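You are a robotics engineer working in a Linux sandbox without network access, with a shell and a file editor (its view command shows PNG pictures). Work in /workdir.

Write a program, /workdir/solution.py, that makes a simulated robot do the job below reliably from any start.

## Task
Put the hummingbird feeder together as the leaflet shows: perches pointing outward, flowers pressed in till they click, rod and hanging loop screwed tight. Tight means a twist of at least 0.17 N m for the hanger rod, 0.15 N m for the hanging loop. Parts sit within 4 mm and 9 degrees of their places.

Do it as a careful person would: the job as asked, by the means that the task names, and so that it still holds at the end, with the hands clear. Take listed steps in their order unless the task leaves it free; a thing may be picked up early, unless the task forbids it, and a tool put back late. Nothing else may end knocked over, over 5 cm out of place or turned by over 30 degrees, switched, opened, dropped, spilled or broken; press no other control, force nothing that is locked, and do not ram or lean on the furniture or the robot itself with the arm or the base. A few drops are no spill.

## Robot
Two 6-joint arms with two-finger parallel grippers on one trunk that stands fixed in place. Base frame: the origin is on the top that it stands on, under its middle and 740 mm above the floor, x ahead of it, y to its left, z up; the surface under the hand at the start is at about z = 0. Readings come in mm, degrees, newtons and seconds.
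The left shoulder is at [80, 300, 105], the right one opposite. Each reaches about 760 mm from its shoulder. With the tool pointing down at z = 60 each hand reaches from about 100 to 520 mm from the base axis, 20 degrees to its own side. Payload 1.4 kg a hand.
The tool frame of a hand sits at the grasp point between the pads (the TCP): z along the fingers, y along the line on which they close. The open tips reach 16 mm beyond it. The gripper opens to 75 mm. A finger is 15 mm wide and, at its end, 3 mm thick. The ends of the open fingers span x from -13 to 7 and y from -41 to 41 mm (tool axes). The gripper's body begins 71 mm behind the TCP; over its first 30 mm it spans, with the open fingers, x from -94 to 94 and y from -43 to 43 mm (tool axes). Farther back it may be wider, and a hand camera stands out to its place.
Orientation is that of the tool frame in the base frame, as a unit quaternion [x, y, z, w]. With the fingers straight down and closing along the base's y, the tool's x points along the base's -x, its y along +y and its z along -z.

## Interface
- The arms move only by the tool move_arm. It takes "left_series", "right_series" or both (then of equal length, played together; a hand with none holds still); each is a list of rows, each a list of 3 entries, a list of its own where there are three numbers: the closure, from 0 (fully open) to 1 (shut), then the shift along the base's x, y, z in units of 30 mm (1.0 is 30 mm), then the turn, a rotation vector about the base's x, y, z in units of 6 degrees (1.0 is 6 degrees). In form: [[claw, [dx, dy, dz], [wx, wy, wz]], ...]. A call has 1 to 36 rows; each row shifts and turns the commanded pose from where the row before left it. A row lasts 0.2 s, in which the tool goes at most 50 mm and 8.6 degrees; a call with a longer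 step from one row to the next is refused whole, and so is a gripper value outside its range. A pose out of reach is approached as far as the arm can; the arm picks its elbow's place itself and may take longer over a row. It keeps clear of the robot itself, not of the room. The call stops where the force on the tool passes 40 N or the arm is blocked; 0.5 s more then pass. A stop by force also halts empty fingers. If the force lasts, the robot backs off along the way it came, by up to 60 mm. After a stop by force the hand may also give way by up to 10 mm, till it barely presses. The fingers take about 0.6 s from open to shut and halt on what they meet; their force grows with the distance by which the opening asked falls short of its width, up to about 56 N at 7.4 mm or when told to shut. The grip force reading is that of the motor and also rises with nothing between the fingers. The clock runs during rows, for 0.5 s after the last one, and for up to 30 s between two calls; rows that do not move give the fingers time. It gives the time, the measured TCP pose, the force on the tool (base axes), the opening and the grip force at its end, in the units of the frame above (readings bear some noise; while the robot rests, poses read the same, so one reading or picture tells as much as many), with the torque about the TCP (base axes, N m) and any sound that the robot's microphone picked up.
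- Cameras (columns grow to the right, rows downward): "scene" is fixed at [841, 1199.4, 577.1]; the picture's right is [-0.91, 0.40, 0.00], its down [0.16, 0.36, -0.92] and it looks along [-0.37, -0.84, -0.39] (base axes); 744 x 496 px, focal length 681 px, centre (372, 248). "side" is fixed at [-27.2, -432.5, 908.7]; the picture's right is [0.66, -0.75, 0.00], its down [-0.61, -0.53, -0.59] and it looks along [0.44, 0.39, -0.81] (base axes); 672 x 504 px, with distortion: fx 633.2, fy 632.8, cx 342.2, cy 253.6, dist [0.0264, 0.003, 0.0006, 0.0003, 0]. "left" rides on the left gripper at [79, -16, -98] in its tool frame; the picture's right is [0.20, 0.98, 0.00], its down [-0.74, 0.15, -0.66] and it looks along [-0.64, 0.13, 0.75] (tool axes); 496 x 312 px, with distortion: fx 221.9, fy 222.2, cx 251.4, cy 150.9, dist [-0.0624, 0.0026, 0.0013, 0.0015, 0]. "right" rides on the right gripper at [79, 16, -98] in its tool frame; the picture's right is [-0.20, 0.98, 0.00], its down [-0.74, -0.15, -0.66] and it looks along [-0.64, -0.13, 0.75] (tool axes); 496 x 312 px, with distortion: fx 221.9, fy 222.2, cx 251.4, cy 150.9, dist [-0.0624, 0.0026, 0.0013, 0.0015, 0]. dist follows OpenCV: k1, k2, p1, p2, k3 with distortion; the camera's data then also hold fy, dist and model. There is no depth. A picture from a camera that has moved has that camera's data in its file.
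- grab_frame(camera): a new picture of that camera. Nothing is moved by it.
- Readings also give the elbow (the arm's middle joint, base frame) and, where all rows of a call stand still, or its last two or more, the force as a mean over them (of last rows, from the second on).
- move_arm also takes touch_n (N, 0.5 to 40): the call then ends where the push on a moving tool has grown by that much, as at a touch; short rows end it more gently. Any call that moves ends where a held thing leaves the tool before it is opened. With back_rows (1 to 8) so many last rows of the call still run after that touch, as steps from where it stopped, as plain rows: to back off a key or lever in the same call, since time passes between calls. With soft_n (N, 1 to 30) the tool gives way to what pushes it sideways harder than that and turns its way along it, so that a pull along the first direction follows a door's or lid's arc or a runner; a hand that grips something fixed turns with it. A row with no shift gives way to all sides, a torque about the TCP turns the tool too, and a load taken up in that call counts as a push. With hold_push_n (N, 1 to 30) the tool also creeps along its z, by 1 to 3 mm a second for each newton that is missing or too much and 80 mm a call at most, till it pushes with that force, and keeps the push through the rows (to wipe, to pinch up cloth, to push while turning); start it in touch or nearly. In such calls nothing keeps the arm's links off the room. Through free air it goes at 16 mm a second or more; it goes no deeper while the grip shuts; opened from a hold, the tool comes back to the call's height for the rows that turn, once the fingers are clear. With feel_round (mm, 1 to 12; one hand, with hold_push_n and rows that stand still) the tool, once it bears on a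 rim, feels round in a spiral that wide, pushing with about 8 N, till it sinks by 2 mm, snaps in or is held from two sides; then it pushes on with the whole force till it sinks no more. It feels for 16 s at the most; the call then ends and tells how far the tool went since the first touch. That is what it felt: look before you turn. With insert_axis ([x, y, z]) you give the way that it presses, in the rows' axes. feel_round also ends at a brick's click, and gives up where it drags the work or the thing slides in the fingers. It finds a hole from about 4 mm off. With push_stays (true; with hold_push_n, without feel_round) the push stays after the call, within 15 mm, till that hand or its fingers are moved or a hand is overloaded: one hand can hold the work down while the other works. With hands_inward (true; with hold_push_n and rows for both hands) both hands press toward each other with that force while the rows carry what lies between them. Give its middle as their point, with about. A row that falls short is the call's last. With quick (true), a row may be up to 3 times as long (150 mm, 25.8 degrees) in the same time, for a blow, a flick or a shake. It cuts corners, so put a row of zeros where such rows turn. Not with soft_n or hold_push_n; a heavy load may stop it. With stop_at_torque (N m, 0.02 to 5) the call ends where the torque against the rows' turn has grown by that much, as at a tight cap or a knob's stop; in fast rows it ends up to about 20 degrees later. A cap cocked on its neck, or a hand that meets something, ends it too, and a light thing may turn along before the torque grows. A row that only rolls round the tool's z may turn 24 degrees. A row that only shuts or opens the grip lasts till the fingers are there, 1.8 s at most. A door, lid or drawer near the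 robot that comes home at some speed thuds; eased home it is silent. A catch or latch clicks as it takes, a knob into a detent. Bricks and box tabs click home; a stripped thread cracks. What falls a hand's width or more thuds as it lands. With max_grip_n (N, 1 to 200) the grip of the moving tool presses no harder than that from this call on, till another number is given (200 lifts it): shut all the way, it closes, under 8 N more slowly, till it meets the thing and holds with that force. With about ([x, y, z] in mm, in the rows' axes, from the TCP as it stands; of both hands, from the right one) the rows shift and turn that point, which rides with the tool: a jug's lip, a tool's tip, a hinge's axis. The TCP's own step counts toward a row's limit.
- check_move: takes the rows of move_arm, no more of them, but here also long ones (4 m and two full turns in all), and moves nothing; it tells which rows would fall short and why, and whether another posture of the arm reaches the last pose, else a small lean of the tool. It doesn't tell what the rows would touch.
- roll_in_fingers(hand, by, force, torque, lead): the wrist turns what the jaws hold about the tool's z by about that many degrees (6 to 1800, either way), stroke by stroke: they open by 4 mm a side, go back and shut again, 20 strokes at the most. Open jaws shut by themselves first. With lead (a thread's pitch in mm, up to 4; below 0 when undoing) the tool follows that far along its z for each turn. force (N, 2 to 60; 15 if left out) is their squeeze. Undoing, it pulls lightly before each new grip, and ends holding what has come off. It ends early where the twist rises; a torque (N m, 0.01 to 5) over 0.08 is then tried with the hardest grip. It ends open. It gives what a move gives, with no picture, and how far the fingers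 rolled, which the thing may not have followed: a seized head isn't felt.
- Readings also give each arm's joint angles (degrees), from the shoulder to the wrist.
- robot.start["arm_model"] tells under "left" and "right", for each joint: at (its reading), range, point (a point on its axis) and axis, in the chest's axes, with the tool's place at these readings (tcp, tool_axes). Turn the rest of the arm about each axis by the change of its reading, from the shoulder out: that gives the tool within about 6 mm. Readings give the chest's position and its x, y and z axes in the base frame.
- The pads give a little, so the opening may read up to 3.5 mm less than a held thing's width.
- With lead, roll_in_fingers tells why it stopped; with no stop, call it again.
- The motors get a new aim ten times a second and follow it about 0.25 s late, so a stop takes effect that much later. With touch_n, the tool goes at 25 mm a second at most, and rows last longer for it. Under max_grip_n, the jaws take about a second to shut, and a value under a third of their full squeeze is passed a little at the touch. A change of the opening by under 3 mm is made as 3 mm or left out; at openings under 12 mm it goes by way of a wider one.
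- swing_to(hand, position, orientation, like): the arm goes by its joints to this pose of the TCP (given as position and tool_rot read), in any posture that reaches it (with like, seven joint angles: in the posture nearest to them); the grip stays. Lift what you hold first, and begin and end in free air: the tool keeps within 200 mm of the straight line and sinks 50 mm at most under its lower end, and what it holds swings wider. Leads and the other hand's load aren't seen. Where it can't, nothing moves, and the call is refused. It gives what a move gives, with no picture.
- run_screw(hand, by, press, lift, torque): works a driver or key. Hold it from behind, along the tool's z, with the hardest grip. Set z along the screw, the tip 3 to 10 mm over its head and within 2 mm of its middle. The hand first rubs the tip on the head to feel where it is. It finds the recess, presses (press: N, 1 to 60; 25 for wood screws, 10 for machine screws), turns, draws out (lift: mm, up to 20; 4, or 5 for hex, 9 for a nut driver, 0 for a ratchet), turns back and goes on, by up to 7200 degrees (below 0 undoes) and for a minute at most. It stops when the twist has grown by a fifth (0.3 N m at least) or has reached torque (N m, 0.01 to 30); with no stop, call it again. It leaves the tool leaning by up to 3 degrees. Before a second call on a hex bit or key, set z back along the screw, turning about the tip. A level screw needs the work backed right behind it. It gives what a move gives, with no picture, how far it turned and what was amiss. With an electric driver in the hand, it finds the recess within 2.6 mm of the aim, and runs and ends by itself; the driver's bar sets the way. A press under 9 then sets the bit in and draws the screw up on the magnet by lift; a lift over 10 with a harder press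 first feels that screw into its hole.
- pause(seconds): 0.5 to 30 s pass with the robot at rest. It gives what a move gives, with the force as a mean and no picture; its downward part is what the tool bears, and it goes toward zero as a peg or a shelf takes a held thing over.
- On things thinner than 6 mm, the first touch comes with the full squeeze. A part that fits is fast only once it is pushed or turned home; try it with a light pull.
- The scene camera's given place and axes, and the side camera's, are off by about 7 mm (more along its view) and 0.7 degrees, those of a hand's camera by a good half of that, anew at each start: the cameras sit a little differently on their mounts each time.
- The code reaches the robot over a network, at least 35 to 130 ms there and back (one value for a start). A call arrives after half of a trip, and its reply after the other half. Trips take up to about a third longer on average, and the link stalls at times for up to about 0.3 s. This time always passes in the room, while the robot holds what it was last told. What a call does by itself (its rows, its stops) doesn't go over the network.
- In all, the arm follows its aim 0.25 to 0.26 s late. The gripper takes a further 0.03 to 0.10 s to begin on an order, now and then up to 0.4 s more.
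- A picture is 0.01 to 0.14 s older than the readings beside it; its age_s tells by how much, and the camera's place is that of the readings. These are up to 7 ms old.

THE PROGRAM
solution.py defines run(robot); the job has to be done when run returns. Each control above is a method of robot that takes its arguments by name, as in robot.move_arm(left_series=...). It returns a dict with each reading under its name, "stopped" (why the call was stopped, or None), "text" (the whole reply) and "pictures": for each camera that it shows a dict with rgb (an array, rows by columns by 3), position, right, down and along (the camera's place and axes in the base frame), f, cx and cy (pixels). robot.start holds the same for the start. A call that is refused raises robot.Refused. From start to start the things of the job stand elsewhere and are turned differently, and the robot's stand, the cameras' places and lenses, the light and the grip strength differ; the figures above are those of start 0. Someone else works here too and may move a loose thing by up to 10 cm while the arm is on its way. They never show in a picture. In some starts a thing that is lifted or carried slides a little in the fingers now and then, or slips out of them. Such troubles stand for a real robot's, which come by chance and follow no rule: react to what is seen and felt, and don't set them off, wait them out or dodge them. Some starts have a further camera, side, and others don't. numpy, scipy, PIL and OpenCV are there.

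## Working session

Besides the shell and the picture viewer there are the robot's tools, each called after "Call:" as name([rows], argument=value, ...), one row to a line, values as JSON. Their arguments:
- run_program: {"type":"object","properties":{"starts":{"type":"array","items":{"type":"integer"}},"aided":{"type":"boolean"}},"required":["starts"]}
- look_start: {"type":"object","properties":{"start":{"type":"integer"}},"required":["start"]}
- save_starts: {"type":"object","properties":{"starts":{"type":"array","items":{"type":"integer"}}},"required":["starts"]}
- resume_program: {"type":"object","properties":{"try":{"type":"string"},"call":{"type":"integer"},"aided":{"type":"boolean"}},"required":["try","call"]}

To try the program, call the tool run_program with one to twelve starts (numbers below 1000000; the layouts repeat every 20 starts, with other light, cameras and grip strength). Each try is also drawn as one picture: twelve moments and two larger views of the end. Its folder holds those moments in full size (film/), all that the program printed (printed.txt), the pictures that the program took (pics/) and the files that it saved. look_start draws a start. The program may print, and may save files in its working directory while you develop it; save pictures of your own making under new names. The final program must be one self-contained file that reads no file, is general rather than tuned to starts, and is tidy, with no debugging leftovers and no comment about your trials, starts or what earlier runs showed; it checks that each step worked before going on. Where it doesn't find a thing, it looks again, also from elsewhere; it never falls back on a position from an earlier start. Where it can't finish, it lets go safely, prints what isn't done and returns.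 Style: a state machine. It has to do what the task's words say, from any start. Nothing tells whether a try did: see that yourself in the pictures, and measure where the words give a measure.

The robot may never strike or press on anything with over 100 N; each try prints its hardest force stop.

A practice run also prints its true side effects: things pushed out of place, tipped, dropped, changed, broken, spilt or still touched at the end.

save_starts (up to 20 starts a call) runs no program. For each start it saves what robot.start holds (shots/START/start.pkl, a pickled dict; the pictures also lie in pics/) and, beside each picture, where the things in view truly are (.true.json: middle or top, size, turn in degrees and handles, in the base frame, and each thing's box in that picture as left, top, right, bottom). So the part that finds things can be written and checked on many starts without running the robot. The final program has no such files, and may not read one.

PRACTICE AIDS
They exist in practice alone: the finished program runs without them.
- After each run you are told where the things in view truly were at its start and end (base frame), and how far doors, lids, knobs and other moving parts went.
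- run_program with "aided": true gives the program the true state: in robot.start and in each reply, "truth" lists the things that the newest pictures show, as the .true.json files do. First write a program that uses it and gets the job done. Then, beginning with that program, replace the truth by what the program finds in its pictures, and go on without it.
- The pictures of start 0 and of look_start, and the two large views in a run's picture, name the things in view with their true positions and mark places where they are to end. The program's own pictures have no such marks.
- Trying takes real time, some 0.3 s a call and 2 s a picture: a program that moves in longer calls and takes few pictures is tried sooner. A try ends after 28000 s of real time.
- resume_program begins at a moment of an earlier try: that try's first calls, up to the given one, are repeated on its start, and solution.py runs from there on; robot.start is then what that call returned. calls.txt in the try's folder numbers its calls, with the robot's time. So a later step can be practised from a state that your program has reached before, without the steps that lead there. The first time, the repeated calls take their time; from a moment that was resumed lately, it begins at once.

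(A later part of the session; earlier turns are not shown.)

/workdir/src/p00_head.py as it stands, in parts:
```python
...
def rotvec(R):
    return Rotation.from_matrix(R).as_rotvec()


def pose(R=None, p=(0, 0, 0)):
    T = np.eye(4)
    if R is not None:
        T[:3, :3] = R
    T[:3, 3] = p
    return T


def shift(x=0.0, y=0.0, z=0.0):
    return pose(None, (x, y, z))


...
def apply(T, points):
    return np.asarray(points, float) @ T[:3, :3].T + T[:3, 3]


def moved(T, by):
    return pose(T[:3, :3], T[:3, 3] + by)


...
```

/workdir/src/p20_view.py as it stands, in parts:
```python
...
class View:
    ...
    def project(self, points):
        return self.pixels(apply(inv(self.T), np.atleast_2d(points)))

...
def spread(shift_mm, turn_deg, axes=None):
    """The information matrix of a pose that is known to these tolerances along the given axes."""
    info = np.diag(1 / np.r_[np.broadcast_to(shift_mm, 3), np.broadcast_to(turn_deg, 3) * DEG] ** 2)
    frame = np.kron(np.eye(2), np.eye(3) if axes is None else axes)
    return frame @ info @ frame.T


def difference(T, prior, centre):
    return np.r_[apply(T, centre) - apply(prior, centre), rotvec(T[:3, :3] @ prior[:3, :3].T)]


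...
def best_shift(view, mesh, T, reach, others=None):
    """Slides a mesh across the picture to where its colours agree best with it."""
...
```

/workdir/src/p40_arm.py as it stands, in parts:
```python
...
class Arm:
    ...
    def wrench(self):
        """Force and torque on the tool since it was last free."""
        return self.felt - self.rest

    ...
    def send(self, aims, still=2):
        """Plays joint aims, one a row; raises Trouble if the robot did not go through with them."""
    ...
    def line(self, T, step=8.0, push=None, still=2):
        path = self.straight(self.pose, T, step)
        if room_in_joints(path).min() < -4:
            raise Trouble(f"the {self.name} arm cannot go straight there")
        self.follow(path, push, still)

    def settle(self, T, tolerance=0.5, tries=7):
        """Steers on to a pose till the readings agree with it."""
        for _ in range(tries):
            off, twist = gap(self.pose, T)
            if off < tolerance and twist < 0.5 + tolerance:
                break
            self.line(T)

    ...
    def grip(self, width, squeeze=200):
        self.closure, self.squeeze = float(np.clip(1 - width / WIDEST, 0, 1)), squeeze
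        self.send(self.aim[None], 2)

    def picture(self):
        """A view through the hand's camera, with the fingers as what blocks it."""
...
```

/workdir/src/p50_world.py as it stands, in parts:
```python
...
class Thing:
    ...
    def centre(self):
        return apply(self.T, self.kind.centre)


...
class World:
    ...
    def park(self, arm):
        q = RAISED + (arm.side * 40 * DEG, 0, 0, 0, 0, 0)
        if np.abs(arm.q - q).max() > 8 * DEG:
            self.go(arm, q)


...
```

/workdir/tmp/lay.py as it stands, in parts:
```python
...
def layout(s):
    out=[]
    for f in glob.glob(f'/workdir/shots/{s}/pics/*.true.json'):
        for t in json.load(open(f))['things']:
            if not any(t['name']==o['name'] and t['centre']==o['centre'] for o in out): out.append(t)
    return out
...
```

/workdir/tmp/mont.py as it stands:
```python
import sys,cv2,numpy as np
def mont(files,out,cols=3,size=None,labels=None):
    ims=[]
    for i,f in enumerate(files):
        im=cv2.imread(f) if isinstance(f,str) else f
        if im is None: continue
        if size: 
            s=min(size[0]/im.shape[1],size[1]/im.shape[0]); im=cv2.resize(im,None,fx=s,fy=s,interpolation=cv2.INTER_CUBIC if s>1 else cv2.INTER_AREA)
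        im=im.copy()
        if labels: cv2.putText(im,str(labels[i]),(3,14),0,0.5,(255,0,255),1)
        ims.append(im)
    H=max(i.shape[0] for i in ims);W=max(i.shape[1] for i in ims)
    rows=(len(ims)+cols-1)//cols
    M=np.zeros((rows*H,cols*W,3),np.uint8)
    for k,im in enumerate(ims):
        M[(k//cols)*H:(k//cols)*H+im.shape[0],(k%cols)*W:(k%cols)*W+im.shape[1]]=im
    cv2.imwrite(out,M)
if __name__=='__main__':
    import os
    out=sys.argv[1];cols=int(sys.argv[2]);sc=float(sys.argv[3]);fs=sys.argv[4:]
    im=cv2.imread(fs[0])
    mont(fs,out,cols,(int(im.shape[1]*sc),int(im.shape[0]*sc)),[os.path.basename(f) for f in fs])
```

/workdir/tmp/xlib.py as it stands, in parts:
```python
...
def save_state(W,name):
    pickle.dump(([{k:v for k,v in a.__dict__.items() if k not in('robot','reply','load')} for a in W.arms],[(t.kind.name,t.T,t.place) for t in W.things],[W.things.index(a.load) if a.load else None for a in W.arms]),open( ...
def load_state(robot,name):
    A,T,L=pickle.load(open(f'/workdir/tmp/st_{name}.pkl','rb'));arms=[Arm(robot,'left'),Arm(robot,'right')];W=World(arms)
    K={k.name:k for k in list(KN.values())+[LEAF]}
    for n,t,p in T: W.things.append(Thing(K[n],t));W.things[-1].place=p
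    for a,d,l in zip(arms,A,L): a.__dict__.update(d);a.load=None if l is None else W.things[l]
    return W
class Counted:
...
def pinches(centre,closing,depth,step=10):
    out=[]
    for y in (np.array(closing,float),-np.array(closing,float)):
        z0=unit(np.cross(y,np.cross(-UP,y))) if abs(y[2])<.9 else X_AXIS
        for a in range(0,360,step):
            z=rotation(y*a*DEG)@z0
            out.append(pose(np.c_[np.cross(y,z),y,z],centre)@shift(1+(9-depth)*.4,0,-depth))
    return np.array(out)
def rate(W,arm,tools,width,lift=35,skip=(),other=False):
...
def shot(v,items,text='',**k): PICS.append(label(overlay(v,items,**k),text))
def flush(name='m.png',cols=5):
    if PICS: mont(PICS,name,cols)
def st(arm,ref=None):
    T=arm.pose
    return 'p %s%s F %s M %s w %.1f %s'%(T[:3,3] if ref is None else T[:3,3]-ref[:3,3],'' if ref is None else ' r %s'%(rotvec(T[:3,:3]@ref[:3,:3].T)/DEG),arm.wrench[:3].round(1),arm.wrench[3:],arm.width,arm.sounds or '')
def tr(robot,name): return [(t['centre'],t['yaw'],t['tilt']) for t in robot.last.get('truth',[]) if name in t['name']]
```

```bash
cd /workdir; cat tmp/dev.py tmp/xlib.py tmp/lay.py; cat solution.py
```

```text
import sys,glob,pickle,time,json,os
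sys.path.insert(0,'/workdir/tmp')
for _f in sorted(glob.glob('/workdir/src/p[0-9][0-9]_*.py')): exec(compile(open(_f).read(),_f,'exec'))
from mont import mont
np.set_printoptions(precision=2,suppress=True,linewidth=200)
def overlay(view,items,half=None,size=380,gam=0.7,centre=None,others=None):
    """items: list of (mesh,T)"""
    outs=[Outline(view,m,T,others,500) for m,T in items]
    px=np.vstack([o.pixel for o in outs])
    if centre is None: centre=(px.min(0)+px.max(0))/2 if len(px) else view.centre
    if half is None: half=(px.max(0)-px.min(0)).max()/2+8 if len(px) else 100
    s=size/2/half
    M=np.array([[s,0,(half-centre[0])*s],[0,s,(half-centre[1])*s]],float)
    im=cv2.warpAffine(np.ascontiguousarray(view.rgb[:,:,::-1]),M,(size,size),flags=cv2.INTER_CUBIC)
    im=(255*(np.clip(im,0,255)/255.)**gam).astype(np.uint8)
    for o in outs:
        for p,b in zip(o.pixel,o.border()):
            q=(p-centre+half)*s
            cv2.circle(im,(int(q[0]*16),int(q[1]*16)),14,(255,0,255) if b else (255,255,0),-1,cv2.LINE_AA,4)
    return im
def label(im,t):
    cv2.putText(im,str(t),(3,14),0,0.5,(0,0,0),3);cv2.putText(im,str(t),(3,14),0,0.5,(255,255,255),1);return im
# experiment helpers (aided)
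from dev import *
from lay import layout
KN={'feeder basin':BASIN,'feeder cover':COVER,'feeding flower':FLOWER,'bird perch':PERCH,'ant moat':MOAT,'hanger rod':ROD,'hanging loop':LOOP}
TC={'basin':(0,0,34),'cover':(0,0,10),'flower':(0,0,10.5),'perch':(14.5,0,15.5),'moat':(0,0,10),'rod':(0,0,53.5),'loop':(0,0,25.5)}
LEAF=Kind('leaflet',box(-210,210,-96,96,0,265,WOOD),[block(-225,225,-12,40,0,330,pose(rx(-36*DEG),(0,-100,0)))])
def tpose(t):
    k=KN[t['name']];R=rz(t['yaw']*DEG)@(ry if k is not LOOP else rx)(t['tilt']*DEG)
    return pose(R,np.array(t['centre'])-R@TC[k.name])
def truth_world(arms,things):
    W=World(arms)
    for t in things:
        if t['name'] in KN: W.things.append(Thing(KN[t['name']],tpose(t)))
        elif t['name']=='leaflet': W.things.append(Thing(LEAF,pose(rz(t['yaw']*DEG),t['centre'][:2]+[0])))
    return W
def do_calib(W,n=8):
    basin=W.all(BASIN)[0];S=[];F={}
    for arm in W.arms: arm.resync()
    for arm in W.arms: W.park(arm)
    for arm in W.arms:
        Q=vantages(W,arm,basin.centre,200,340,1500,40)
        vs=[]
        for q in varied(Q,arm.q,n):
            W.go(arm,q);v=arm.picture();vs.append(v)
            f=fit([v],BASIN.mesh,best_shift(v,BASIN.mesh,basin.T,36),spread(25,8),reach=16,most=400)
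            if f.score>.55: S.append(Sighting(v,basin,f))
        F[arm]=fit_fingers(arm,vs);W.park(arm)
    m=calibrate(W.arms,S,F)
    print('cal',basin.T[:2,3],round(heading(basin.T[:3,0])/DEG,1),np.round(m,1))
    for a in W.arms: print(a.name,a.offsets/DEG,a.base[:3,3],rotvec(a.base[:3,:3])/DEG,a.mount[:3,3]-stated_mount(a.side)[:3,3],round(F[a].score,2))
def save_state(W,name):
    pickle.dump(([{k:v for k,v in a.__dict__.items() if k not in('robot','reply','load')} for a in W.arms],[(t.kind.name,t.T,t.place) for t in W.things],[W.things.index(a.load) if a.load else None for a in W.arms]),open(f'/workdir/tmp/st_{name}.pkl','wb'))
def load_state(robot,name):
    A,T,L=pickle.load(open(f'/workdir/tmp/st_{name}.pkl','rb'));arms=[Arm(robot,'left'),Arm(robot,'right')];W=World(arms)
    K={k.name:k for k in list(KN.values())+[LEAF]}
    for n,t,p in T: W.things.append(Thing(K[n],t));W.things[-1].place=p
    for a,d,l in zip(arms,A,L): a.__dict__.update(d);a.load=None if l is None else W.things[l]
    return W
class Counted:
    def __init__(s,robot): s.r=robot;s.n=0;s.start=robot.start;s.Refused=robot.Refused;s.last=robot.start
    def __getattr__(s,k):
        def f(**a):
            s.n+=1;s.last=getattr(s.r,k)(**a);return s.last
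        return f
def pinches(centre,closing,depth,step=10):
    out=[]
    for y in (np.array(closing,float),-np.array(closing,float)):
        z0=unit(np.cross(y,np.cross(-UP,y))) if abs(y[2])<.9 else X_AXIS
        for a in range(0,360,step):
            z=rotation(y*a*DEG)@z0
            out.append(pose(np.c_[np.cross(y,z),y,z],centre)@shift(1+(9-depth)*.4,0,-depth))
    return np.array(out)
def rate(W,arm,tools,width,lift=35,skip=(),other=False):
    up=tools.copy();up[:,2,3]+=lift
    Q0,Q1=arm.reach(tools),arm.reach(up)
    room=np.minimum(room_in_joints(Q0),room_in_joints(Q1));ok=room>3
    clear=np.full(len(tools),-9.)
    if ok.any():
        b=hand_balls(arm.side,width)
        clear[ok]=np.min([W.clearance(arm,Q0[ok]+t*(Q1-Q0)[ok],b,skip,other,15) for t in (0,.3,1)],0)
    tilt=np.arccos(np.clip(-tools[:,2,2],-1,1))/DEG
    return np.where(ok&(clear>.5),3*np.exp(-room/8)+4*np.exp(-np.maximum(clear,0)/2.5)+(tilt/40)**2,np.inf),room,clear
PICS=[]
def shot(v,items,text='',**k): PICS.append(label(overlay(v,items,**k),text))
def flush(name='m.png',cols=5):
    if PICS: mont(PICS,name,cols)
def st(arm,ref=None):
    T=arm.pose
    return 'p %s%s F %s M %s w %.1f %s'%(T[:3,3] if ref is None else T[:3,3]-ref[:3,3],'' if ref is None else ' r %s'%(rotvec(T[:3,:3]@ref[:3,:3].T)/DEG),arm.wrench[:3].round(1),arm.wrench[3:],arm.width,arm.sounds or '')
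def tr(robot,name): return [(t['centre'],t['yaw'],t['tilt']) for t in robot.last.get('truth',[]) if name in t['name']]
import json,glob,numpy as np
def layout(s):
    out=[]
    for f in glob.glob(f'/workdir/shots/{s}/pics/*.true.json'):
        for t in json.load(open(f))['things']:
            if not any(t['name']==o['name'] and t['centre']==o['centre'] for o in out): out.append(t)
    return out
if __name__=='__main__':
  for s in range(20):
    L=layout(s);g=lambda n:[t for t in L if n in t['name']]
    f=lambda t:'%d,%d'%tuple(t['centre'][:2])
    dl=lambda t:int(np.hypot(t['centre'][0]-60,t['centre'][1]-300));dr=lambda t:int(np.hypot(t['centre'][0]-60,t['centre'][1]+300))
    b=g('basin')[0]
    print(s,'B',f(b),'L%d R%d'%(dl(b),dr(b)),'| P',[dl(t) for t in g('perch')],'F',[dl(t) for t in g('flower')],'| C',[dr(t) for t in g('cover')],'rod',[dr(t) for t in g('rod')],'M',[dr(t) for t in g('moat')],'lp',[dr(t) for t in g('loop')],'leaf',[f(t) for t in g('leaflet')])
import sys;sys.path.insert(0,'/workdir/tmp')
from xlib import *
def run(robot):
    robot=Counted(robot)
    arms=[Arm(robot,'left'),Arm(robot,'right')];W=truth_world(arms,layout(6))
    do_calib(W);print('calls',robot.n);save_state(W,'cal6')
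    R=arms[1];B=W.all(BASIN)[0];LOG=[]
    def look(tag):
        v=R.picture();f=fit([v],BASIN.mesh,B.T,spread(5,1),reach=4,most=400)
        T=B.T@inv(f.T)@R.pose;LOG.append((tag,R.aim.copy(),R.read.copy(),np.array(R.reply['right_joint angles']),R.reach(T),T,R.pose));return T
    rng=np.random.default_rng(0)
    T=pose(rz(.6)@ry(-10*DEG)@DOWNWARD,[270,-130,100]);W.go(R,T)
    q=R.reach(T);down=R.reach(moved(T,[0,0,-10]))-q;print(down/DEG)
    sg=np.where(np.abs(down)>1e-5,np.sign(down),1)
    base=q-(R.q-R.read)+sg*FRICTION
    for name,back,rows in (('fast',2.6,1),('mid',2.6,3),('slow',2.6,8),('long',4,6)):
        for k in range(8):
            d=rng.normal(0,.12,6)*DEG;end=base+d;b=end-sg*back*DEG*np.array([.45,1,1,1,1,1])
            R.send(np.vstack([b,b,np.linspace(b,end,rows+1)[1:]]),2);look(name)
    pickle.dump(LOG,open('l.pkl','wb'))
```

View /workdir/start0/pics/000_scene.png

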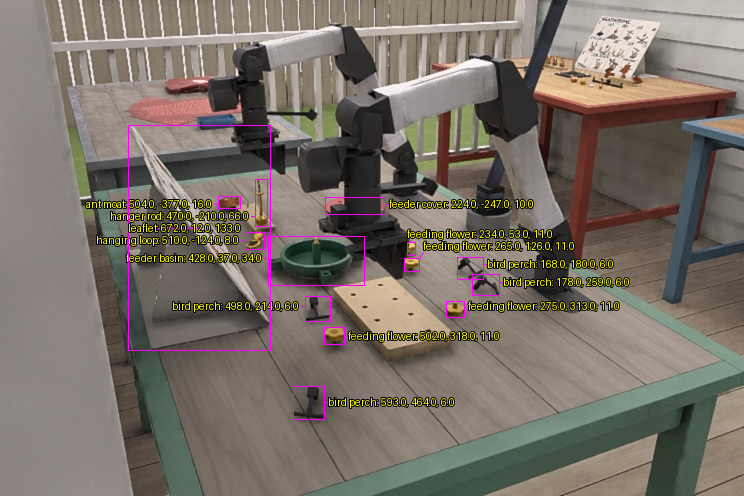

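View /workdir/start0/pics/000_side.png

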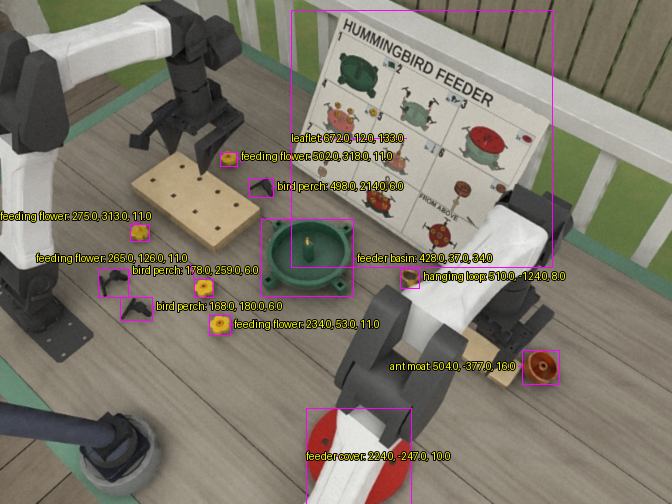

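```bash
cd /workdir; python3 tmp/lay.py; python3 -c "
import sys;sys.path.insert(0,'tmp')
from lay import layout
for t in layout(6): print(t)
"; ls shots/6/pics; ls runs/011_start6 runs/011_start6/*/ | head -80
```

```text
0 B 428,37 L452 R498 | P [557, 446, 161, 124] F [268, 302, 442, 215] | C [172] rod [419] M [450] lp [483] leaf ['672,12']
1 B 325,-72 L456 R349 | P [168, 235, 473, 224] F [508, 302, 600, 373] | C [206] rod [410] M [435] lp [181] leaf ['666,-94']
2 B 208,-33 L364 R305 | P [185, 332, 153, 210] F [455, 368, 477, 540] | C [159] rod [362] M [431] lp [295] leaf ['626,-65']
3 B 417,-127 L556 R396 | P [107, 155, 355, 401] F [415, 428, 469, 306] | C [257] rod [410] M [501] lp [229] leaf ['669,-3']
4 B 324,-87 L468 R339 | P [500, 212, 528, 292] F [476, 447, 443, 611] | C [142] rod [410] M [456] lp [500] leaf ['655,-160']
5 B 413,41 L437 R490 | P [140, 427, 279, 254] F [215, 398, 221, 237] | C [262] rod [419] M [403] lp [347] leaf ['668,95']
6 B 300,-100 L466 R312 | P [186, 241, 451, 229] F [517, 424, 437, 328] | C [239] rod [410] M [444] lp [495] leaf ['658,2']
7 B 229,106 L257 R439 | P [227, 279, 147, 474] F [491, 385, 354, 440] | C [211] rod [451] M [459] lp [365] leaf ['644,66']
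8 B 312,68 L342 R446 | P [395, 239, 446, 521] F [403, 429, 473, 228] | C [178] rod [451] M [381] lp [404] leaf []
9 B 377,90 L380 R502 | P [323, 444, 198, 472] F [292, 485, 465, 255] | C [257] rod [451] M [386] lp [461] leaf []
10 B 400,0 L453 R453 | P [406, 286, 289, 443] F [394, 444, 448, 528] | C [211] rod [419] M [480] lp [376] leaf ['672,-31']
11 B 291,-22 L396 R361 | P [390, 211, 467, 100] F [325, 331, 207, 232] | C [193] rod [362] M [364] lp [389] leaf ['588,52']
12 B 349,189 L309 R568 | P [242, 397, 234, 142] F [157, 416, 465, 359] | C [260] rod [432] M [470] lp [378] leaf ['620,158']
13 B 355,-206 L585 R309 | P [493, 539, 339, 261] F [448, 514, 329, 342] | C [186] rod [424] M [463] lp [520] leaf []
14 B 413,6 L459 R467 | P [496, 539, 269, 408] F [438, 240, 406, 301] | C [201] rod [433] M [449] lp [370] leaf ['639,-13']
15 B 369,-38 L457 R405 | P [416, 301, 131, 150] F [221, 194, 359, 379] | C [161] rod [362] M [236] lp [434] leaf ['590,-29']
16 B 416,5 L462 R468 | P [425, 349, 156, 283] F [331, 229, 197, 456] | C [249] rod [419] M [497] lp [504] leaf ['660,-22']
17 B 228,67 L287 R403 | P [386, 230, 371, 393] F [427, 219, 459, 164] | C [189] rod [371] M [260] lp [418] leaf ['604,-73']
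18 B 381,-61 L483 R400 | P [145, 437, 355, 514] F [263, 406, 302, 468] | C [200] rod [410] M [278] lp [504] leaf ['609,-86']
19 B 423,-85 L529 R421 | P [189, 248, 326, 242] F [426, 383, 315, 429] | C [170] rod [410] M [371] lp [440] leaf ['677,-102']
{'name': 'feeder basin', 'centre': [300.0, -100.0, 34.0], 'size': [190.0, 190.0, 68.0], 'yaw': -179.0, 'tilt': 0, 'foot_top_z': [0.0, 68.0], 'box': [270, 222, 356, 290]}
{'name': 'feeder cover', 'centre': [298.0, -327.0, 10.0], 'size': [149.0, 149.0, 20.0], 'yaw': 166.0, 'tilt': 0, 'foot_top_z': [0.0, 20.0], 'box': [190, 191, 263, 240]}
{'name': 'bird perch', 'centre': [161.0, 143.0, 6.0], 'size': [42.0, 42.0, 31.0], 'yaw': -176.0, 'tilt': 37, 'foot_top_z': [-19.0, 31.0], 'box': [453, 258, 473, 278]}
{'name': 'bird perch', 'centre': [290.0, 375.0, 6.0], 'size': [42.0, 42.0, 31.0], 'yaw': 138.0, 'tilt': 37, 'foot_top_z': [-19.0, 31.0], 'box': [540, 364, 574, 389]}
{'name': 'bird perch', 'centre': [488.0, 157.0, 6.0], 'size': [42.0, 42.0, 31.0], 'yaw': 40.0, 'tilt': 37, 'foot_top_z': [-19.0, 31.0], 'box': [357, 382, 385, 413]}
{'name': 'bird perch', 'centre': [286.0, 261.0, 6.0], 'size': [42.0, 42.0, 31.0], 'yaw': 100.0, 'tilt': 37, 'foot_top_z': [-19.0, 31.0]}
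{'name': 'ant moat', 'centre': [502.0, -250.0, 10.0], 'size': [50.0, 50.0, 20.0], 'yaw': 60.0, 'tilt': 0, 'foot_top_z': [0.0, 20.0], 'box': [163, 274, 193, 301]}
{'name': 'feeding flower', 'centre': [485.0, 4.0, 11.0], 'size': [31.0, 31.0, 21.0], 'yaw': 46.0, 'tilt': 0, 'foot_top_z': [0.0, 21.0], 'box': [284, 335, 303, 354]}
{'name': 'feeding flower', 'centre': [401.0, 48.0, 11.0], 'size': [31.0, 31.0, 21.0], 'yaw': -66.0, 'tilt': 0, 'foot_top_z': [0.0, 21.0], 'box': [335, 315, 354, 333]}
{'name': 'feeding flower', 'centre': [497.0, 304.0, 11.0], 'size': [31.0, 31.0, 21.0], 'yaw': -63.0, 'tilt': 0, 'foot_top_z': [0.0, 21.0], 'box': [441, 438, 464, 462]}
{'name': 'feeding flower', 'centre': [310.0, 87.0, 11.0], 'size': [31.0, 31.0, 21.0], 'yaw': -53.0, 'tilt': 0, 'foot_top_z': [0.0, 21.0], 'box': [383, 293, 402, 309]}
{'name': 'hanger rod', 'centre': [470.0, -310.0, 66.0], 'size': [24.0, 24.0, 107.0], 'yaw': -90.0, 'tilt': 0, 'foot_top_z': [12.0, 119.0], 'box': [155, 219, 175, 267]}
{'name': 'hanging loop', 'centre': [546.0, -397.0, 8.0], 'size': [34.0, 20.0, 51.0], 'yaw': -120.0, 'tilt': 101, 'foot_top_z': [-10.0, 25.0], 'box': [91, 261, 121, 276]}
{'name': 'leaflet', 'centre': [658.0, 2.0, 133.0], 'size': [420.0, 193.0, 265.0], 'yaw': -89.0, 'tilt': 0, 'foot_top_z': [0.0, 265.0], 'box': [33, 267, 374, 513]}
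000_left.json
000_left.png
000_left.true.json
000_right.json
000_right.png
000_right.true.json
000_scene.json
000_scene.png
000_scene.true.json
000_side.json
000_side.png
000_side.true.json
runs/011_start6:
calls.txt
film
film.png
l.pkl
pics
printed.txt
solution.py

runs/011_start6/film/:
00_0s.png
01_15s.png
02_41s.png
03_55s.png
04_74s.png
05_89s.png
06_120s.png
07_134s.png
08_149s.png
09_168s.png
10_199s.png
11_214s.png

runs/011_start6/pics/:
000_left.json
000_left.png
000_right.json
000_right.png
000_scene.json
000_scene.png
000_side.json
000_side.png
008_left.json
008_left.png
010_left.json
010_left.png
013_left.json
013_left.png
016_left.json
016_left.png
019_left.json
019_left.png
023_left.json
023_left.png
026_left.json
026_left.png
030_left.json
030_left.png
036_right.json
036_right.png
039_right.json
039_right.png
041_right.json
041_right.png
044_right.json
044_right.png
046_right.json
046_right.png
049_right.json
049_right.png
051_right.json
051_right.png
054_right.json
054_right.png
060_right.json
060_right.png
062_right.json
062_right.png
064_right.json
064_right.png
066_right.json
066_right.png
069_right.json
069_right.png
071_right.json
071_right.png
073_right.json
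073_right.png
075_right.json
075_right.png
```

```bash
cd /workdir; cat > solution.py <<'EOF'
import sys;sys.path.insert(0,'/workdir/tmp')
from xlib import *
def run(robot):
    robot=Counted(robot)
    W=load_state(robot,'cal6');L,R=W.arms;B=W.all(BASIN)[0]
    P=[p for p in W.all(PERCH) if abs(p.centre[1]-261)<20][0]
    goal=B.T@pose(rz(-np.pi/2))@shift(SOCKET_R,0,SOCKET_Z-16.5)
    print('goal',goal[:3,3])
    G=pinches(apply(P.T,(0,0,23)),P.T[:3,1],9)
    c0,_,cl=rate(W,L,G,34)
    G1=goal@inv(P.T)@G
    c1,_,cl1=rate(W,L,G1,22)
    k=int(np.argmin(c0+c1));print(k,c0[k],c1[k],G[k][:3,2],G1[k][:3,2],G1[k][:3,0])
    rel=inv(P.T)@G[k]
    L.grip(40)
    W.go(L,moved(P.T@rel,[0,0,35]))
    v=L.picture();f=fit([v],PERCH.mesh,best_shift(v,PERCH.mesh,P.T,20),spread((10,10,2),(3,3,10)),reach=8);shot(v,[(PERCH.mesh,f.T)],'%.2f'%f.score)
    print('d',difference(f.T,P.T,PERCH.centre)*[1,1,1,57,57,57]);P.T=f.T
    T=P.T@rel
    L.line(T,5);print('at',st(L,T));L.settle(T,1.0,3);print('at',st(L,T))
    L.touching=True
    L.grip(0,25);L.send(L.aim[None],4);print('grip',st(L,T),L.reply['left_grasp_force'],tr(robot,'perch'))
    L.load,L.hold=P,inv(L.pose)@P.T
    L.line(moved(T,[0,0,40]));L.touching=False
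    v=L.picture();f=fit([v],PERCH.mesh,L.pose@L.hold,spread(2,4),reach=8);shot(v,[(PERCH.mesh,f.T)],'%.2f'%f.score)
    print('hold',difference(inv(L.pose)@f.T,L.hold,np.array([0,0,23.]))*[1,1,1,57,57,57],st(L));L.hold=inv(L.pose)@f.T
    W.go(L,moved(goal,[0,0,16.5+12])@inv(L.hold))
    v=L.picture();fb=fit([v],BASIN.mesh,B.T,spread(4,1),reach=8,others=PERCH.mesh.at(L.pose@L.hold),most=400)
    f=fit([v],PERCH.mesh,L.pose@L.hold,spread(1,2),reach=4,others=BASIN.mesh.at(fb.T));shot(v,[(PERCH.mesh,f.T),(BASIN.mesh,fb.T)],'%.2f %.2f'%(f.score,fb.score),half=70,centre=v.project(goal[:3,3]+[0,0,25])[0])
    print('basin',difference(fb.T,B.T,np.zeros(3))*[1,1,1,57,57,57],'hold',difference(inv(L.pose)@f.T,L.hold,np.array([0,0,0.]))*[1,1,1,57,57,57],tr(robot,'perch'))
    print('calls',robot.n);save_state(W,'p1')
    goal=fb.T@inv(B.T)@goal;L.hold=inv(L.pose)@f.T
    for z in (20,18,12,10,5,0,-3):
        T=moved(goal,[0,0,z])@inv(L.hold)
        if z<17: L.touching=True
        L.line(T,2.5)
        v=L.picture();fb=fit([v],BASIN.mesh,B.T,spread(4,1),reach=8,others=PERCH.mesh.at(L.pose@L.hold),most=400)
        f=fit([v],PERCH.mesh,L.pose@L.hold,spread(1,2),reach=4,others=BASIN.mesh.at(fb.T));shot(v,[(PERCH.mesh,f.T),(BASIN.mesh,fb.T)],'%d %.2f %.2f'%(z,f.score,fb.score),half=50,centre=v.project(goal[:3,3]+[0,0,20])[0])
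        rel=inv(fb.T@pose(rz(-np.pi/2))@shift(SOCKET_R,0,SOCKET_Z-16.5))@f.T
        print(z,st(L,T),'rel',rel[:3,3],rotvec(rel[:3,:3])/DEG,tr(robot,'basin'))
        if -L.wrench[2]<-5: break
    flush()
EOF
```

```text
(no output)
```

Call:
resume_program(try="011_start6", call=41, aided=true)

```text
start 6: the program ran to its end; ended at 160 s after 21 calls; force stops 0; side effects: hb perch3 is still touched; picture: runs/012_start6/film.png
truly, at the start (base frame, mm): feeder basin middle [300.0, -100.0, 34.0], turned -179.0 degrees; feeder cover middle [298.0, -327.0, 10.0], turned 166.0 degrees; bird perch middle [161.0, 143.0, 6.0], turned -176.0 degrees; bird perch middle [290.0, 375.0, 6.0], turned 138.0 degrees; bird perch middle [488.0, 157.0, 6.0], turned 40.0 degrees; bird perch middle [286.0, 261.0, 6.0], turned 100.0 degrees; ant moat middle [502.0, -250.0, 10.0], turned 60.0 degrees; feeding flower middle [485.0, 4.0, 11.0], turned 46.0 degrees; feeding flower middle [401.0, 48.0, 11.0], turned -66.0 degrees; feeding flower middle [497.0, 304.0, 11.0], turned -63.0 degrees; feeding flower middle [310.0, 87.0, 11.0], turned -53.0 degrees; hanger rod middle [470.0, -310.0, 66.0], turned -90.0 degrees; hanging loop middle [546.0, -397.0, 8.0], turned -120.0 degrees; leaflet middle [658.0, 2.0, 133.0], turned -89.0 degrees
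truly, at the end (base frame, mm): feeder basin middle [300.0, -100.0, 34.0], turned -179.0 degrees; feeder cover middle [298.0, -327.0, 10.0], turned 166.0 degrees; bird perch middle [161.0, 143.0, 6.0], turned -176.0 degrees; bird perch middle [290.0, 375.0, 6.0], turned 138.0 degrees; bird perch middle [488.0, 157.0, 6.0], turned 40.0 degrees; bird perch middle [299.0, 2.0, 41.0], turned 91.0 degrees; ant moat middle [502.0, -250.0, 10.0], turned 60.0 degrees; feeding flower middle [485.0, 4.0, 11.0], turned 46.0 degrees; feeding flower middle [401.0, 48.0, 11.0], turned -66.0 degrees; feeding flower middle [497.0, 304.0, 11.0], turned -63.0 degrees; feeding flower middle [310.0, 87.0, 11.0], turned -53.0 degrees; hanger rod middle [470.0, -310.0, 66.0], turned -90.0 degrees; hanging loop middle [546.0, -397.0, 8.0], turned -120.0 degrees; leaflet middle [658.0, 2.0, 133.0], turned -89.0 degrees
goal [297.63 -12.84   9.8 ]
68 1.1490099100973115 2.0113029879918165 [ 0.11 -0.63 -0.77] [ 0.   -0.05 -1.  ] [-0.01  1.   -0.05]
d [-0.59  0.36  0.37 -0.2   0.27  0.11]
at p [0.49 0.32 1.72] r [-0.08 -0.41  0.08] F [0. 0. 0.] M [0. 0. 0.] w 40.1 
at p [ 0.26 -0.59  1.62] r [-0.12 -0.39  0.01] F [0. 0. 0.] M [0. 0. 0.] w 40.1 
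grip p [-1.21  0.26  0.11] r [ 0.19  0.24 -0.07] F [0.1 0.8 0. ] M [ 0.    0.12 -0.01] w 13.1  23.0 [([161.0, 143.0, 6.0], -176.0, 37), ([290.0, 375.0, 6.0], 138.0, 37), ([488.0, 157.0, 6.0], 40.0, 37), ([284.0, 261.0, 6.0], 101.0, 37)]
hold [ 0.52 -0.84 -1.08 -0.07  0.01 -0.42] p [283.61 261.23  65.27] F [ 1.5  0.7 -1.2] M [ 0.04 -0.03 -0.01] w 13.1 
basin [ 1.2  -0.32  0.16 -0.1  -0.31  0.3 ] hold [ 0.28  0.04 -0.18 -0.    0.41 -0.27] [([161.0, 143.0, 6.0], -176.0, 37), ([290.0, 375.0, 6.0], 138.0, 37), ([488.0, 157.0, 6.0], 40.0, 37), ([301.0, 0.0, 50.0], 90.0, 0)]
calls 13
20 p [-0.39  1.17 -1.97] r [0.84 0.61 0.11] F [0. 0. 0.] M [0. 0. 0.] w 13.1  rel [ 2.05  1.08 16.97] [ 1.93 -0.6  -0.57] [([300.0, -100.0, 34.0], -179.0, 0)]
18 p [-0.67  1.47  0.09] r [0.2  0.13 0.06] F [0. 0. 0.] M [0. 0. 0.] w 13.1  rel [ 2.19  0.67 17.42] [ 0.85  0.06 -0.15] [([300.0, -100.0, 34.0], -179.0, 0)]
12 p [-1.04  1.93  6.41] r [0.16 0.13 0.12] F [-1.5  0.9  4.9] M [-0.01  0.02  0.01] w 13.1  rel [ 2.31  0.42 17.4 ] [ 0.6   0.1  -0.16] [([300.0, -100.0, 34.0], -179.0, 0)]
10 p [-1.12  1.93  8.48] r [0.04 0.12 0.13] F [-1.6  1.5  6. ] M [-0.01  0.03 -0.01] w 13.1  rel [ 2.23  0.31 17.3 ] [ 0.22 -0.    0.02] [([300.0, -100.0, 34.0], -179.0, 0)]
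```

View /workdir/runs/012_start6/m.png

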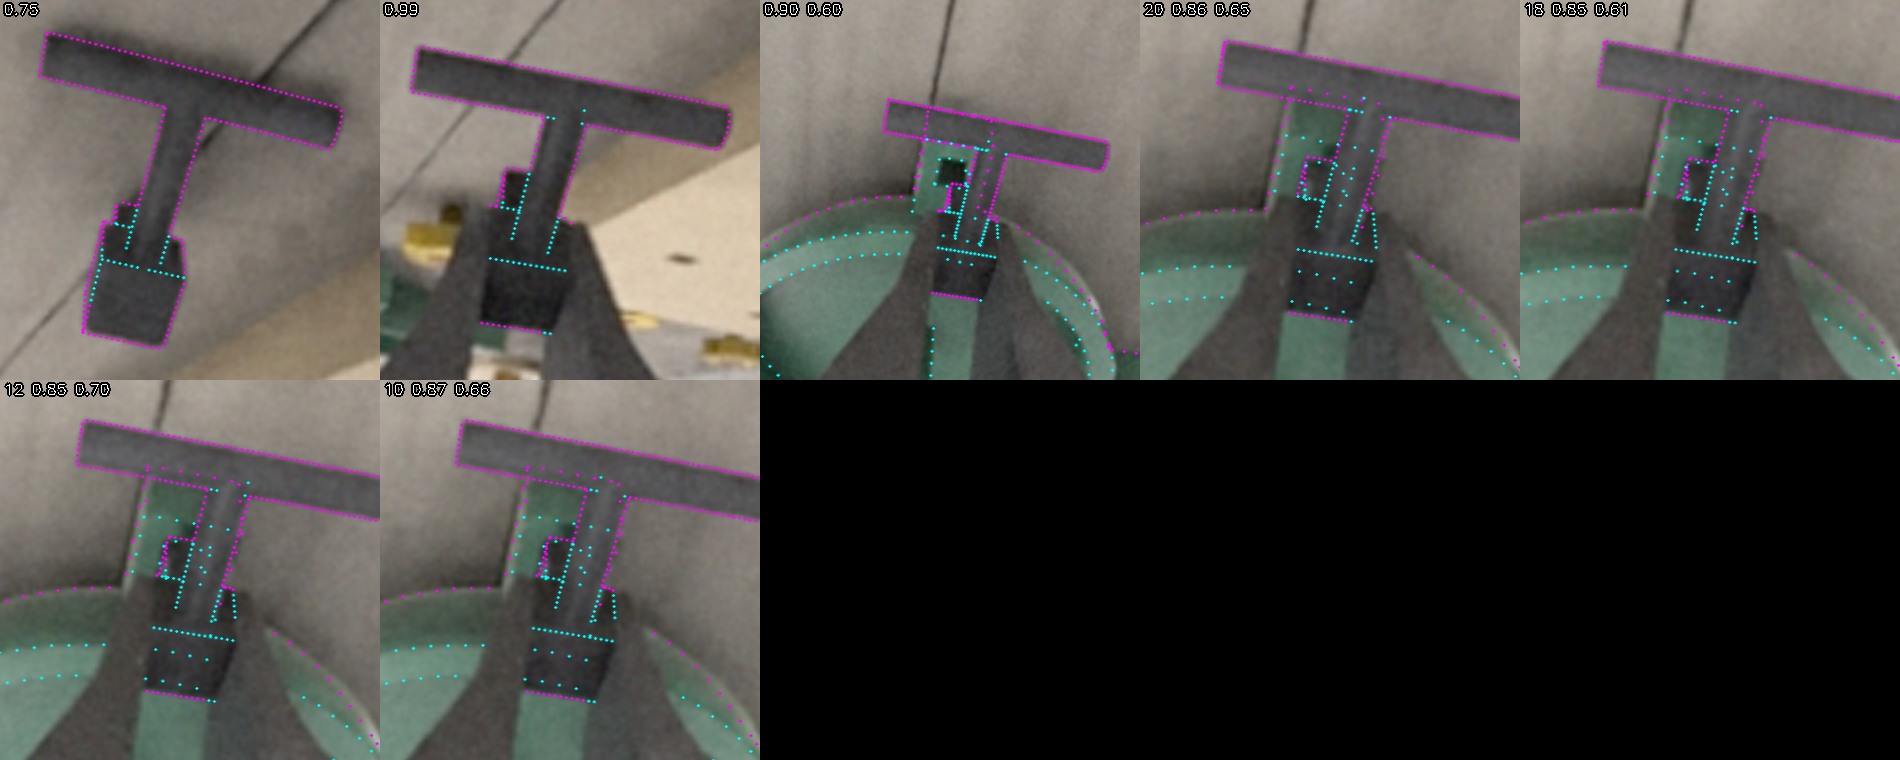

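View /workdir/runs/012_start6/film.png

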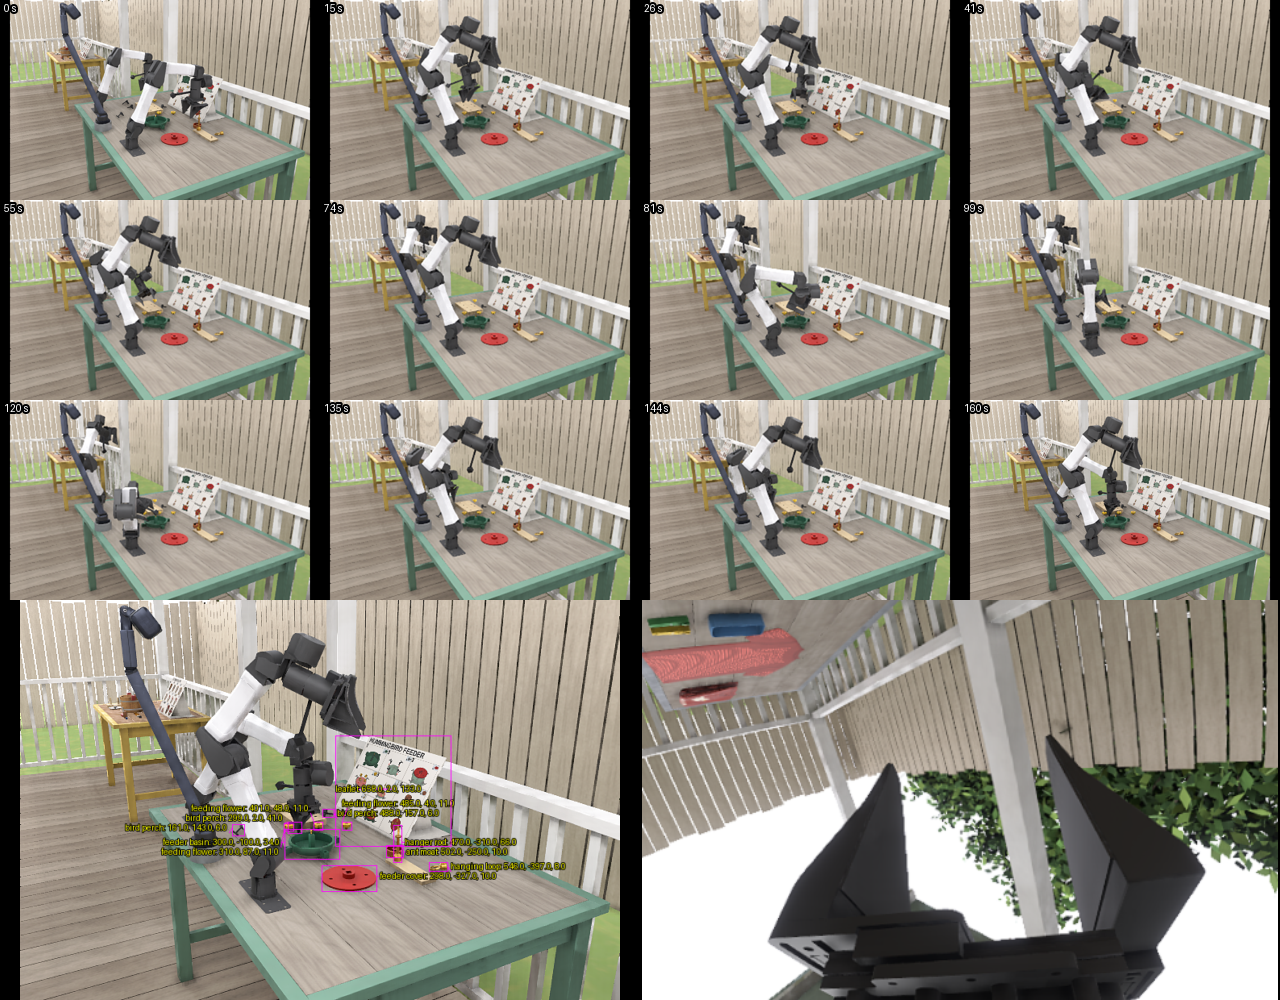

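```bash
cd /workdir; sed -n 38,70p runs/012_start6/calls.txt | cut -c1-150; cat > solution.py <<'EOF'
import sys;sys.path.insert(0,'/workdir/tmp')
from xlib import *
def run(robot):
    robot=Counted(robot)
    z=[[1,[0,0,0],[0,0,0]]]*4
    print(robot.start['left_position'],robot.start['clock'])
    r=robot.move_arm(left_series=z,hold_push_n=8,feel_round=3,insert_axis=[0,0,-1])
    print({k:v for k,v in r.items() if k not in('truth','pictures','text') and 'right' not in k});print(r['text'][-600:])
    print(tr(robot,'perch'),tr(robot,'basin'))
    r=robot.grab_frame(camera='left')
    print(tr(robot,'perch'),tr(robot,'basin'))
EOF
```

```text
38 113.1 s grab_frame
39 119.9 s move_arm
40 120.0 s grab_frame
41 127.0 s move_arm
42 128.5 s move_arm
43 134.7 s move_arm
44 134.8 s grab_frame
45 137.3 s move_arm
46 138.5 s move_arm
47 139.8 s move_arm
48 141.0 s move_arm
49 143.7 s move_arm
50 145.4 s move_arm
51 147.5 s move_arm
52 147.6 s grab_frame
53 152.6 s move_arm
54 152.8 s grab_frame
55 154.5 s move_arm
56 154.6 s grab_frame
57 156.0 s move_arm
58 156.1 s grab_frame
59 157.8 s move_arm
60 158.0 s grab_frame
61 159.9 s move_arm
62 160.0 s grab_frame
```

Call:
resume_program(try="012_start6", call=59, aided=true)

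```text
start 6: the program ran to its end; ended at 176 s after 2 calls; force stops 0; side effects: hb perch3 is still touched; picture: runs/013_start6/film.png
truly, at the start (base frame, mm): feeder basin middle [300.0, -100.0, 34.0], turned -179.0 degrees; feeder cover middle [298.0, -327.0, 10.0], turned 166.0 degrees; bird perch middle [161.0, 143.0, 6.0], turned -176.0 degrees; bird perch middle [290.0, 375.0, 6.0], turned 138.0 degrees; bird perch middle [488.0, 157.0, 6.0], turned 40.0 degrees; bird perch middle [286.0, 261.0, 6.0], turned 100.0 degrees; ant moat middle [502.0, -250.0, 10.0], turned 60.0 degrees; feeding flower middle [485.0, 4.0, 11.0], turned 46.0 degrees; feeding flower middle [401.0, 48.0, 11.0], turned -66.0 degrees; feeding flower middle [497.0, 304.0, 11.0], turned -63.0 degrees; feeding flower middle [310.0, 87.0, 11.0], turned -53.0 degrees; hanger rod middle [470.0, -310.0, 66.0], turned -90.0 degrees; hanging loop middle [546.0, -397.0, 8.0], turned -120.0 degrees; leaflet middle [658.0, 2.0, 133.0], turned -89.0 degrees
truly, at the end (base frame, mm): feeder basin middle [300.0, -100.0, 34.0], turned -179.0 degrees; feeder cover middle [298.0, -327.0, 10.0], turned 166.0 degrees; bird perch middle [161.0, 143.0, 6.0], turned -176.0 degrees; bird perch middle [290.0, 375.0, 6.0], turned 138.0 degrees; bird perch middle [488.0, 157.0, 6.0], turned 40.0 degrees; bird perch middle [299.0, 1.0, 29.0], turned 91.0 degrees; ant moat middle [502.0, -250.0, 10.0], turned 60.0 degrees; feeding flower middle [485.0, 4.0, 11.0], turned 46.0 degrees; feeding flower middle [401.0, 48.0, 11.0], turned -66.0 degrees; feeding flower middle [497.0, 304.0, 11.0], turned -63.0 degrees; feeding flower middle [310.0, 87.0, 11.0], turned -53.0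 degrees; hanger rod middle [470.0, -310.0, 66.0], turned -90.0 degrees; hanging loop middle [546.0, -397.0, 8.0], turned -120.0 degrees; leaflet middle [658.0, 2.0, 133.0], turned -89.0 degrees
[302.6, -11.1, 65.0] 157.8
{'stopped': 'stopped in row 4 (left hand): it sank and bears again, or is held from two sides; the commanded pose is now the measured one', 'clock': 176.2, 'left_position': [304.0, -12.9, 54.3], 'left_tool_rot': [0.716, 0.697, -0.015, 0.029], 'left_wrist_force': [0.0, -0.9, 1.0], 'left_mean force': [-0.11, 0.0, 8.6], 'left_ft_torque': [0.07, 0.01, 0.08], 'left_grip_width': 13.1, 'left_grasp_force': 22.8, 'left_joint angles': [55.3, 33.5, 0.0, 76.7, 66.3, 88.9, -36.2], 'left_elbow': [154.0, 164.2, 325.1], "left joints allow a turn about the tool's z of": [80.0, -160.0], 'the left tool went since the first touch': [0.4, -2.5, -11.0], 'chest position': [-0.0, -0.0, 104.8], 'chest axes': [[1.0, 0.0, 0.0], [0.0, 1.0, 0.0], [0.0, 0.0, 1.0]], 'stopped in row 4 (left hand)': 'it sank and bears again, or is held from two sides; the commanded pose is now the measured one'}
wrist_force: [-0.1, -0.4, -0.3]
right_mean force: [0.29, 0.36, -1.17]
right_ft_torque: [-0.02, 0.01, -0.03]
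right_grip_width: 75.0
right_grasp_force: 0.1
right_joint angles: [-40.9, -21.4, 0.0, 61.4, 74.7, 89.5, -0.7]
right_elbow: [2.0, -250.0, 351.1]
left joints allow a turn about the tool's z of: [80.0, -160.0]
the left tool went since the first touch: [0.4, -2.5, -11.0]
chest position: [-0.0, -0.0, 104.8]
chest axes: [[1.0, 0.0, 0.0], [0.0, 1.0, 0.0], [0.0, 0.0, 1.0]]
stopped in row 4 (left hand): it sank and bears again, or is held from two sides; the commanded pose is now the measured one
[([161.0, 143.0, 6.0], -176.0, 37), ([290.0, 375.0, 6.0], 138.0, 37), ([488.0, 157.0, 6.0], 40.0, 37), ([299.0, 1.0, 29.0], 91.0, 6)] [([300.0, -100.0, 34.0], -179.0, 0)]
[([161.0, 143.0, 6.0], -176.0, 37), ([290.0, 375.0, 6.0], 138.0, 37), ([488.0, 157.0, 6.0], 40.0, 37), ([299.0, 1.0, 29.0], 91.0, 6)] [([300.0, -100.0, 34.0], -179.0, 0)]
```

```bash
cd /workdir; cat > solution.py <<'EOF'
import sys;sys.path.insert(0,'/workdir/tmp')
from xlib import *
def run(robot):
    robot=Counted(robot)
    W=load_state(robot,'p1');L,R=W.arms;B=W.all(BASIN)[0];P=L.load
    place=pose(rz(-np.pi/2))@shift(SOCKET_R,0,SOCKET_Z-16.5)
    def look(tag):
        v=L.picture();fb=fit([v],BASIN.mesh,B.T,spread(4,1),reach=8,others=PERCH.mesh.at(L.pose@L.hold),most=400)
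        f=fit([v],PERCH.mesh,L.pose@L.hold,spread(1,2),reach=4,others=BASIN.mesh.at(fb.T));shot(v,[(PERCH.mesh,f.T),(BASIN.mesh,fb.T)],'%s %.2f %.2f'%(tag,f.score,fb.score),half=50,centre=v.project((B.T@place)[:3,3]+[0,0,20])[0])
        L.hold=inv(L.pose)@f.T;B.T=fb.T
        rel=inv(fb.T@place)@f.T
        print(tag,'rel',rel[:3,3],rotvec(rel[:3,:3])/DEG,'F',L.wrench[:3].round(1),tr(robot,'perch')[-1]);return rel
    look('h');corr=np.zeros(3);L.touching=True
    for k in range(10):
        goal=B.T@place@shift(*corr)
        L.line(moved(goal,[0,0,27])@inv(L.hold),8,still=1)
        L.line(moved(goal,[0,0,13])@inv(L.hold),2.0)
        rel=look(k)
        if rel[2,3]<15.3: break
        corr[:2]-=(rel[:2,3]-[(rel[2,3]-16.5)*.8,0])*max(1/(k+1),.5)
    for z in (8,3,0,-3,-6):
        T=moved(goal,[0,0,z])@inv(L.hold);L.line(T,2.5);look('z%d'%z)
    L.grip(30);L.send(L.aim[None],3);print(tr(robot,'perch')[-1],L.sounds)
    L.load=None;L.line(moved(L.pose,[0,0,40]));L.touching=False
    v=L.picture();f=fit([v],PERCH.mesh,B.T@place,spread(2,2),reach=4,others=BASIN.mesh.at(B.T));shot(v,[(PERCH.mesh,f.T)]);print((inv(B.T@place)@f.T)[:3,3],tr(robot,'perch')[-1])
    P.T=B.T@place;P.place=place
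    print('calls',robot.n);save_state(W,'p2')
    # is the basin loose?
    G=pinches(apply(B.T,(0,0,45)),B.T[:3,0],7);c,_,_=rate(W,R,G,35);T=G[np.argmin(c)];W.park(L);R.grip(40);W.go(R,moved(T,[0,0,40]));R.line(T,5);R.touching=True;R.grip(0,30);R.send(R.aim[None],4)
    print('post',st(R,T))
    for z in (3,6,10,15): R.line(moved(T,[0,0,z]));print(z,st(R,T),tr(robot,'basin'));R.picture();print(tr(robot,'basin'))
    R.line(moved(T,[60,60,15]));R.line(moved(T,[60,60,-1]));print(st(R,T));R.grip(40);R.line(moved(R.pose,[0,0,50]))
    flush()
EOF
```

```text
(no output)
```

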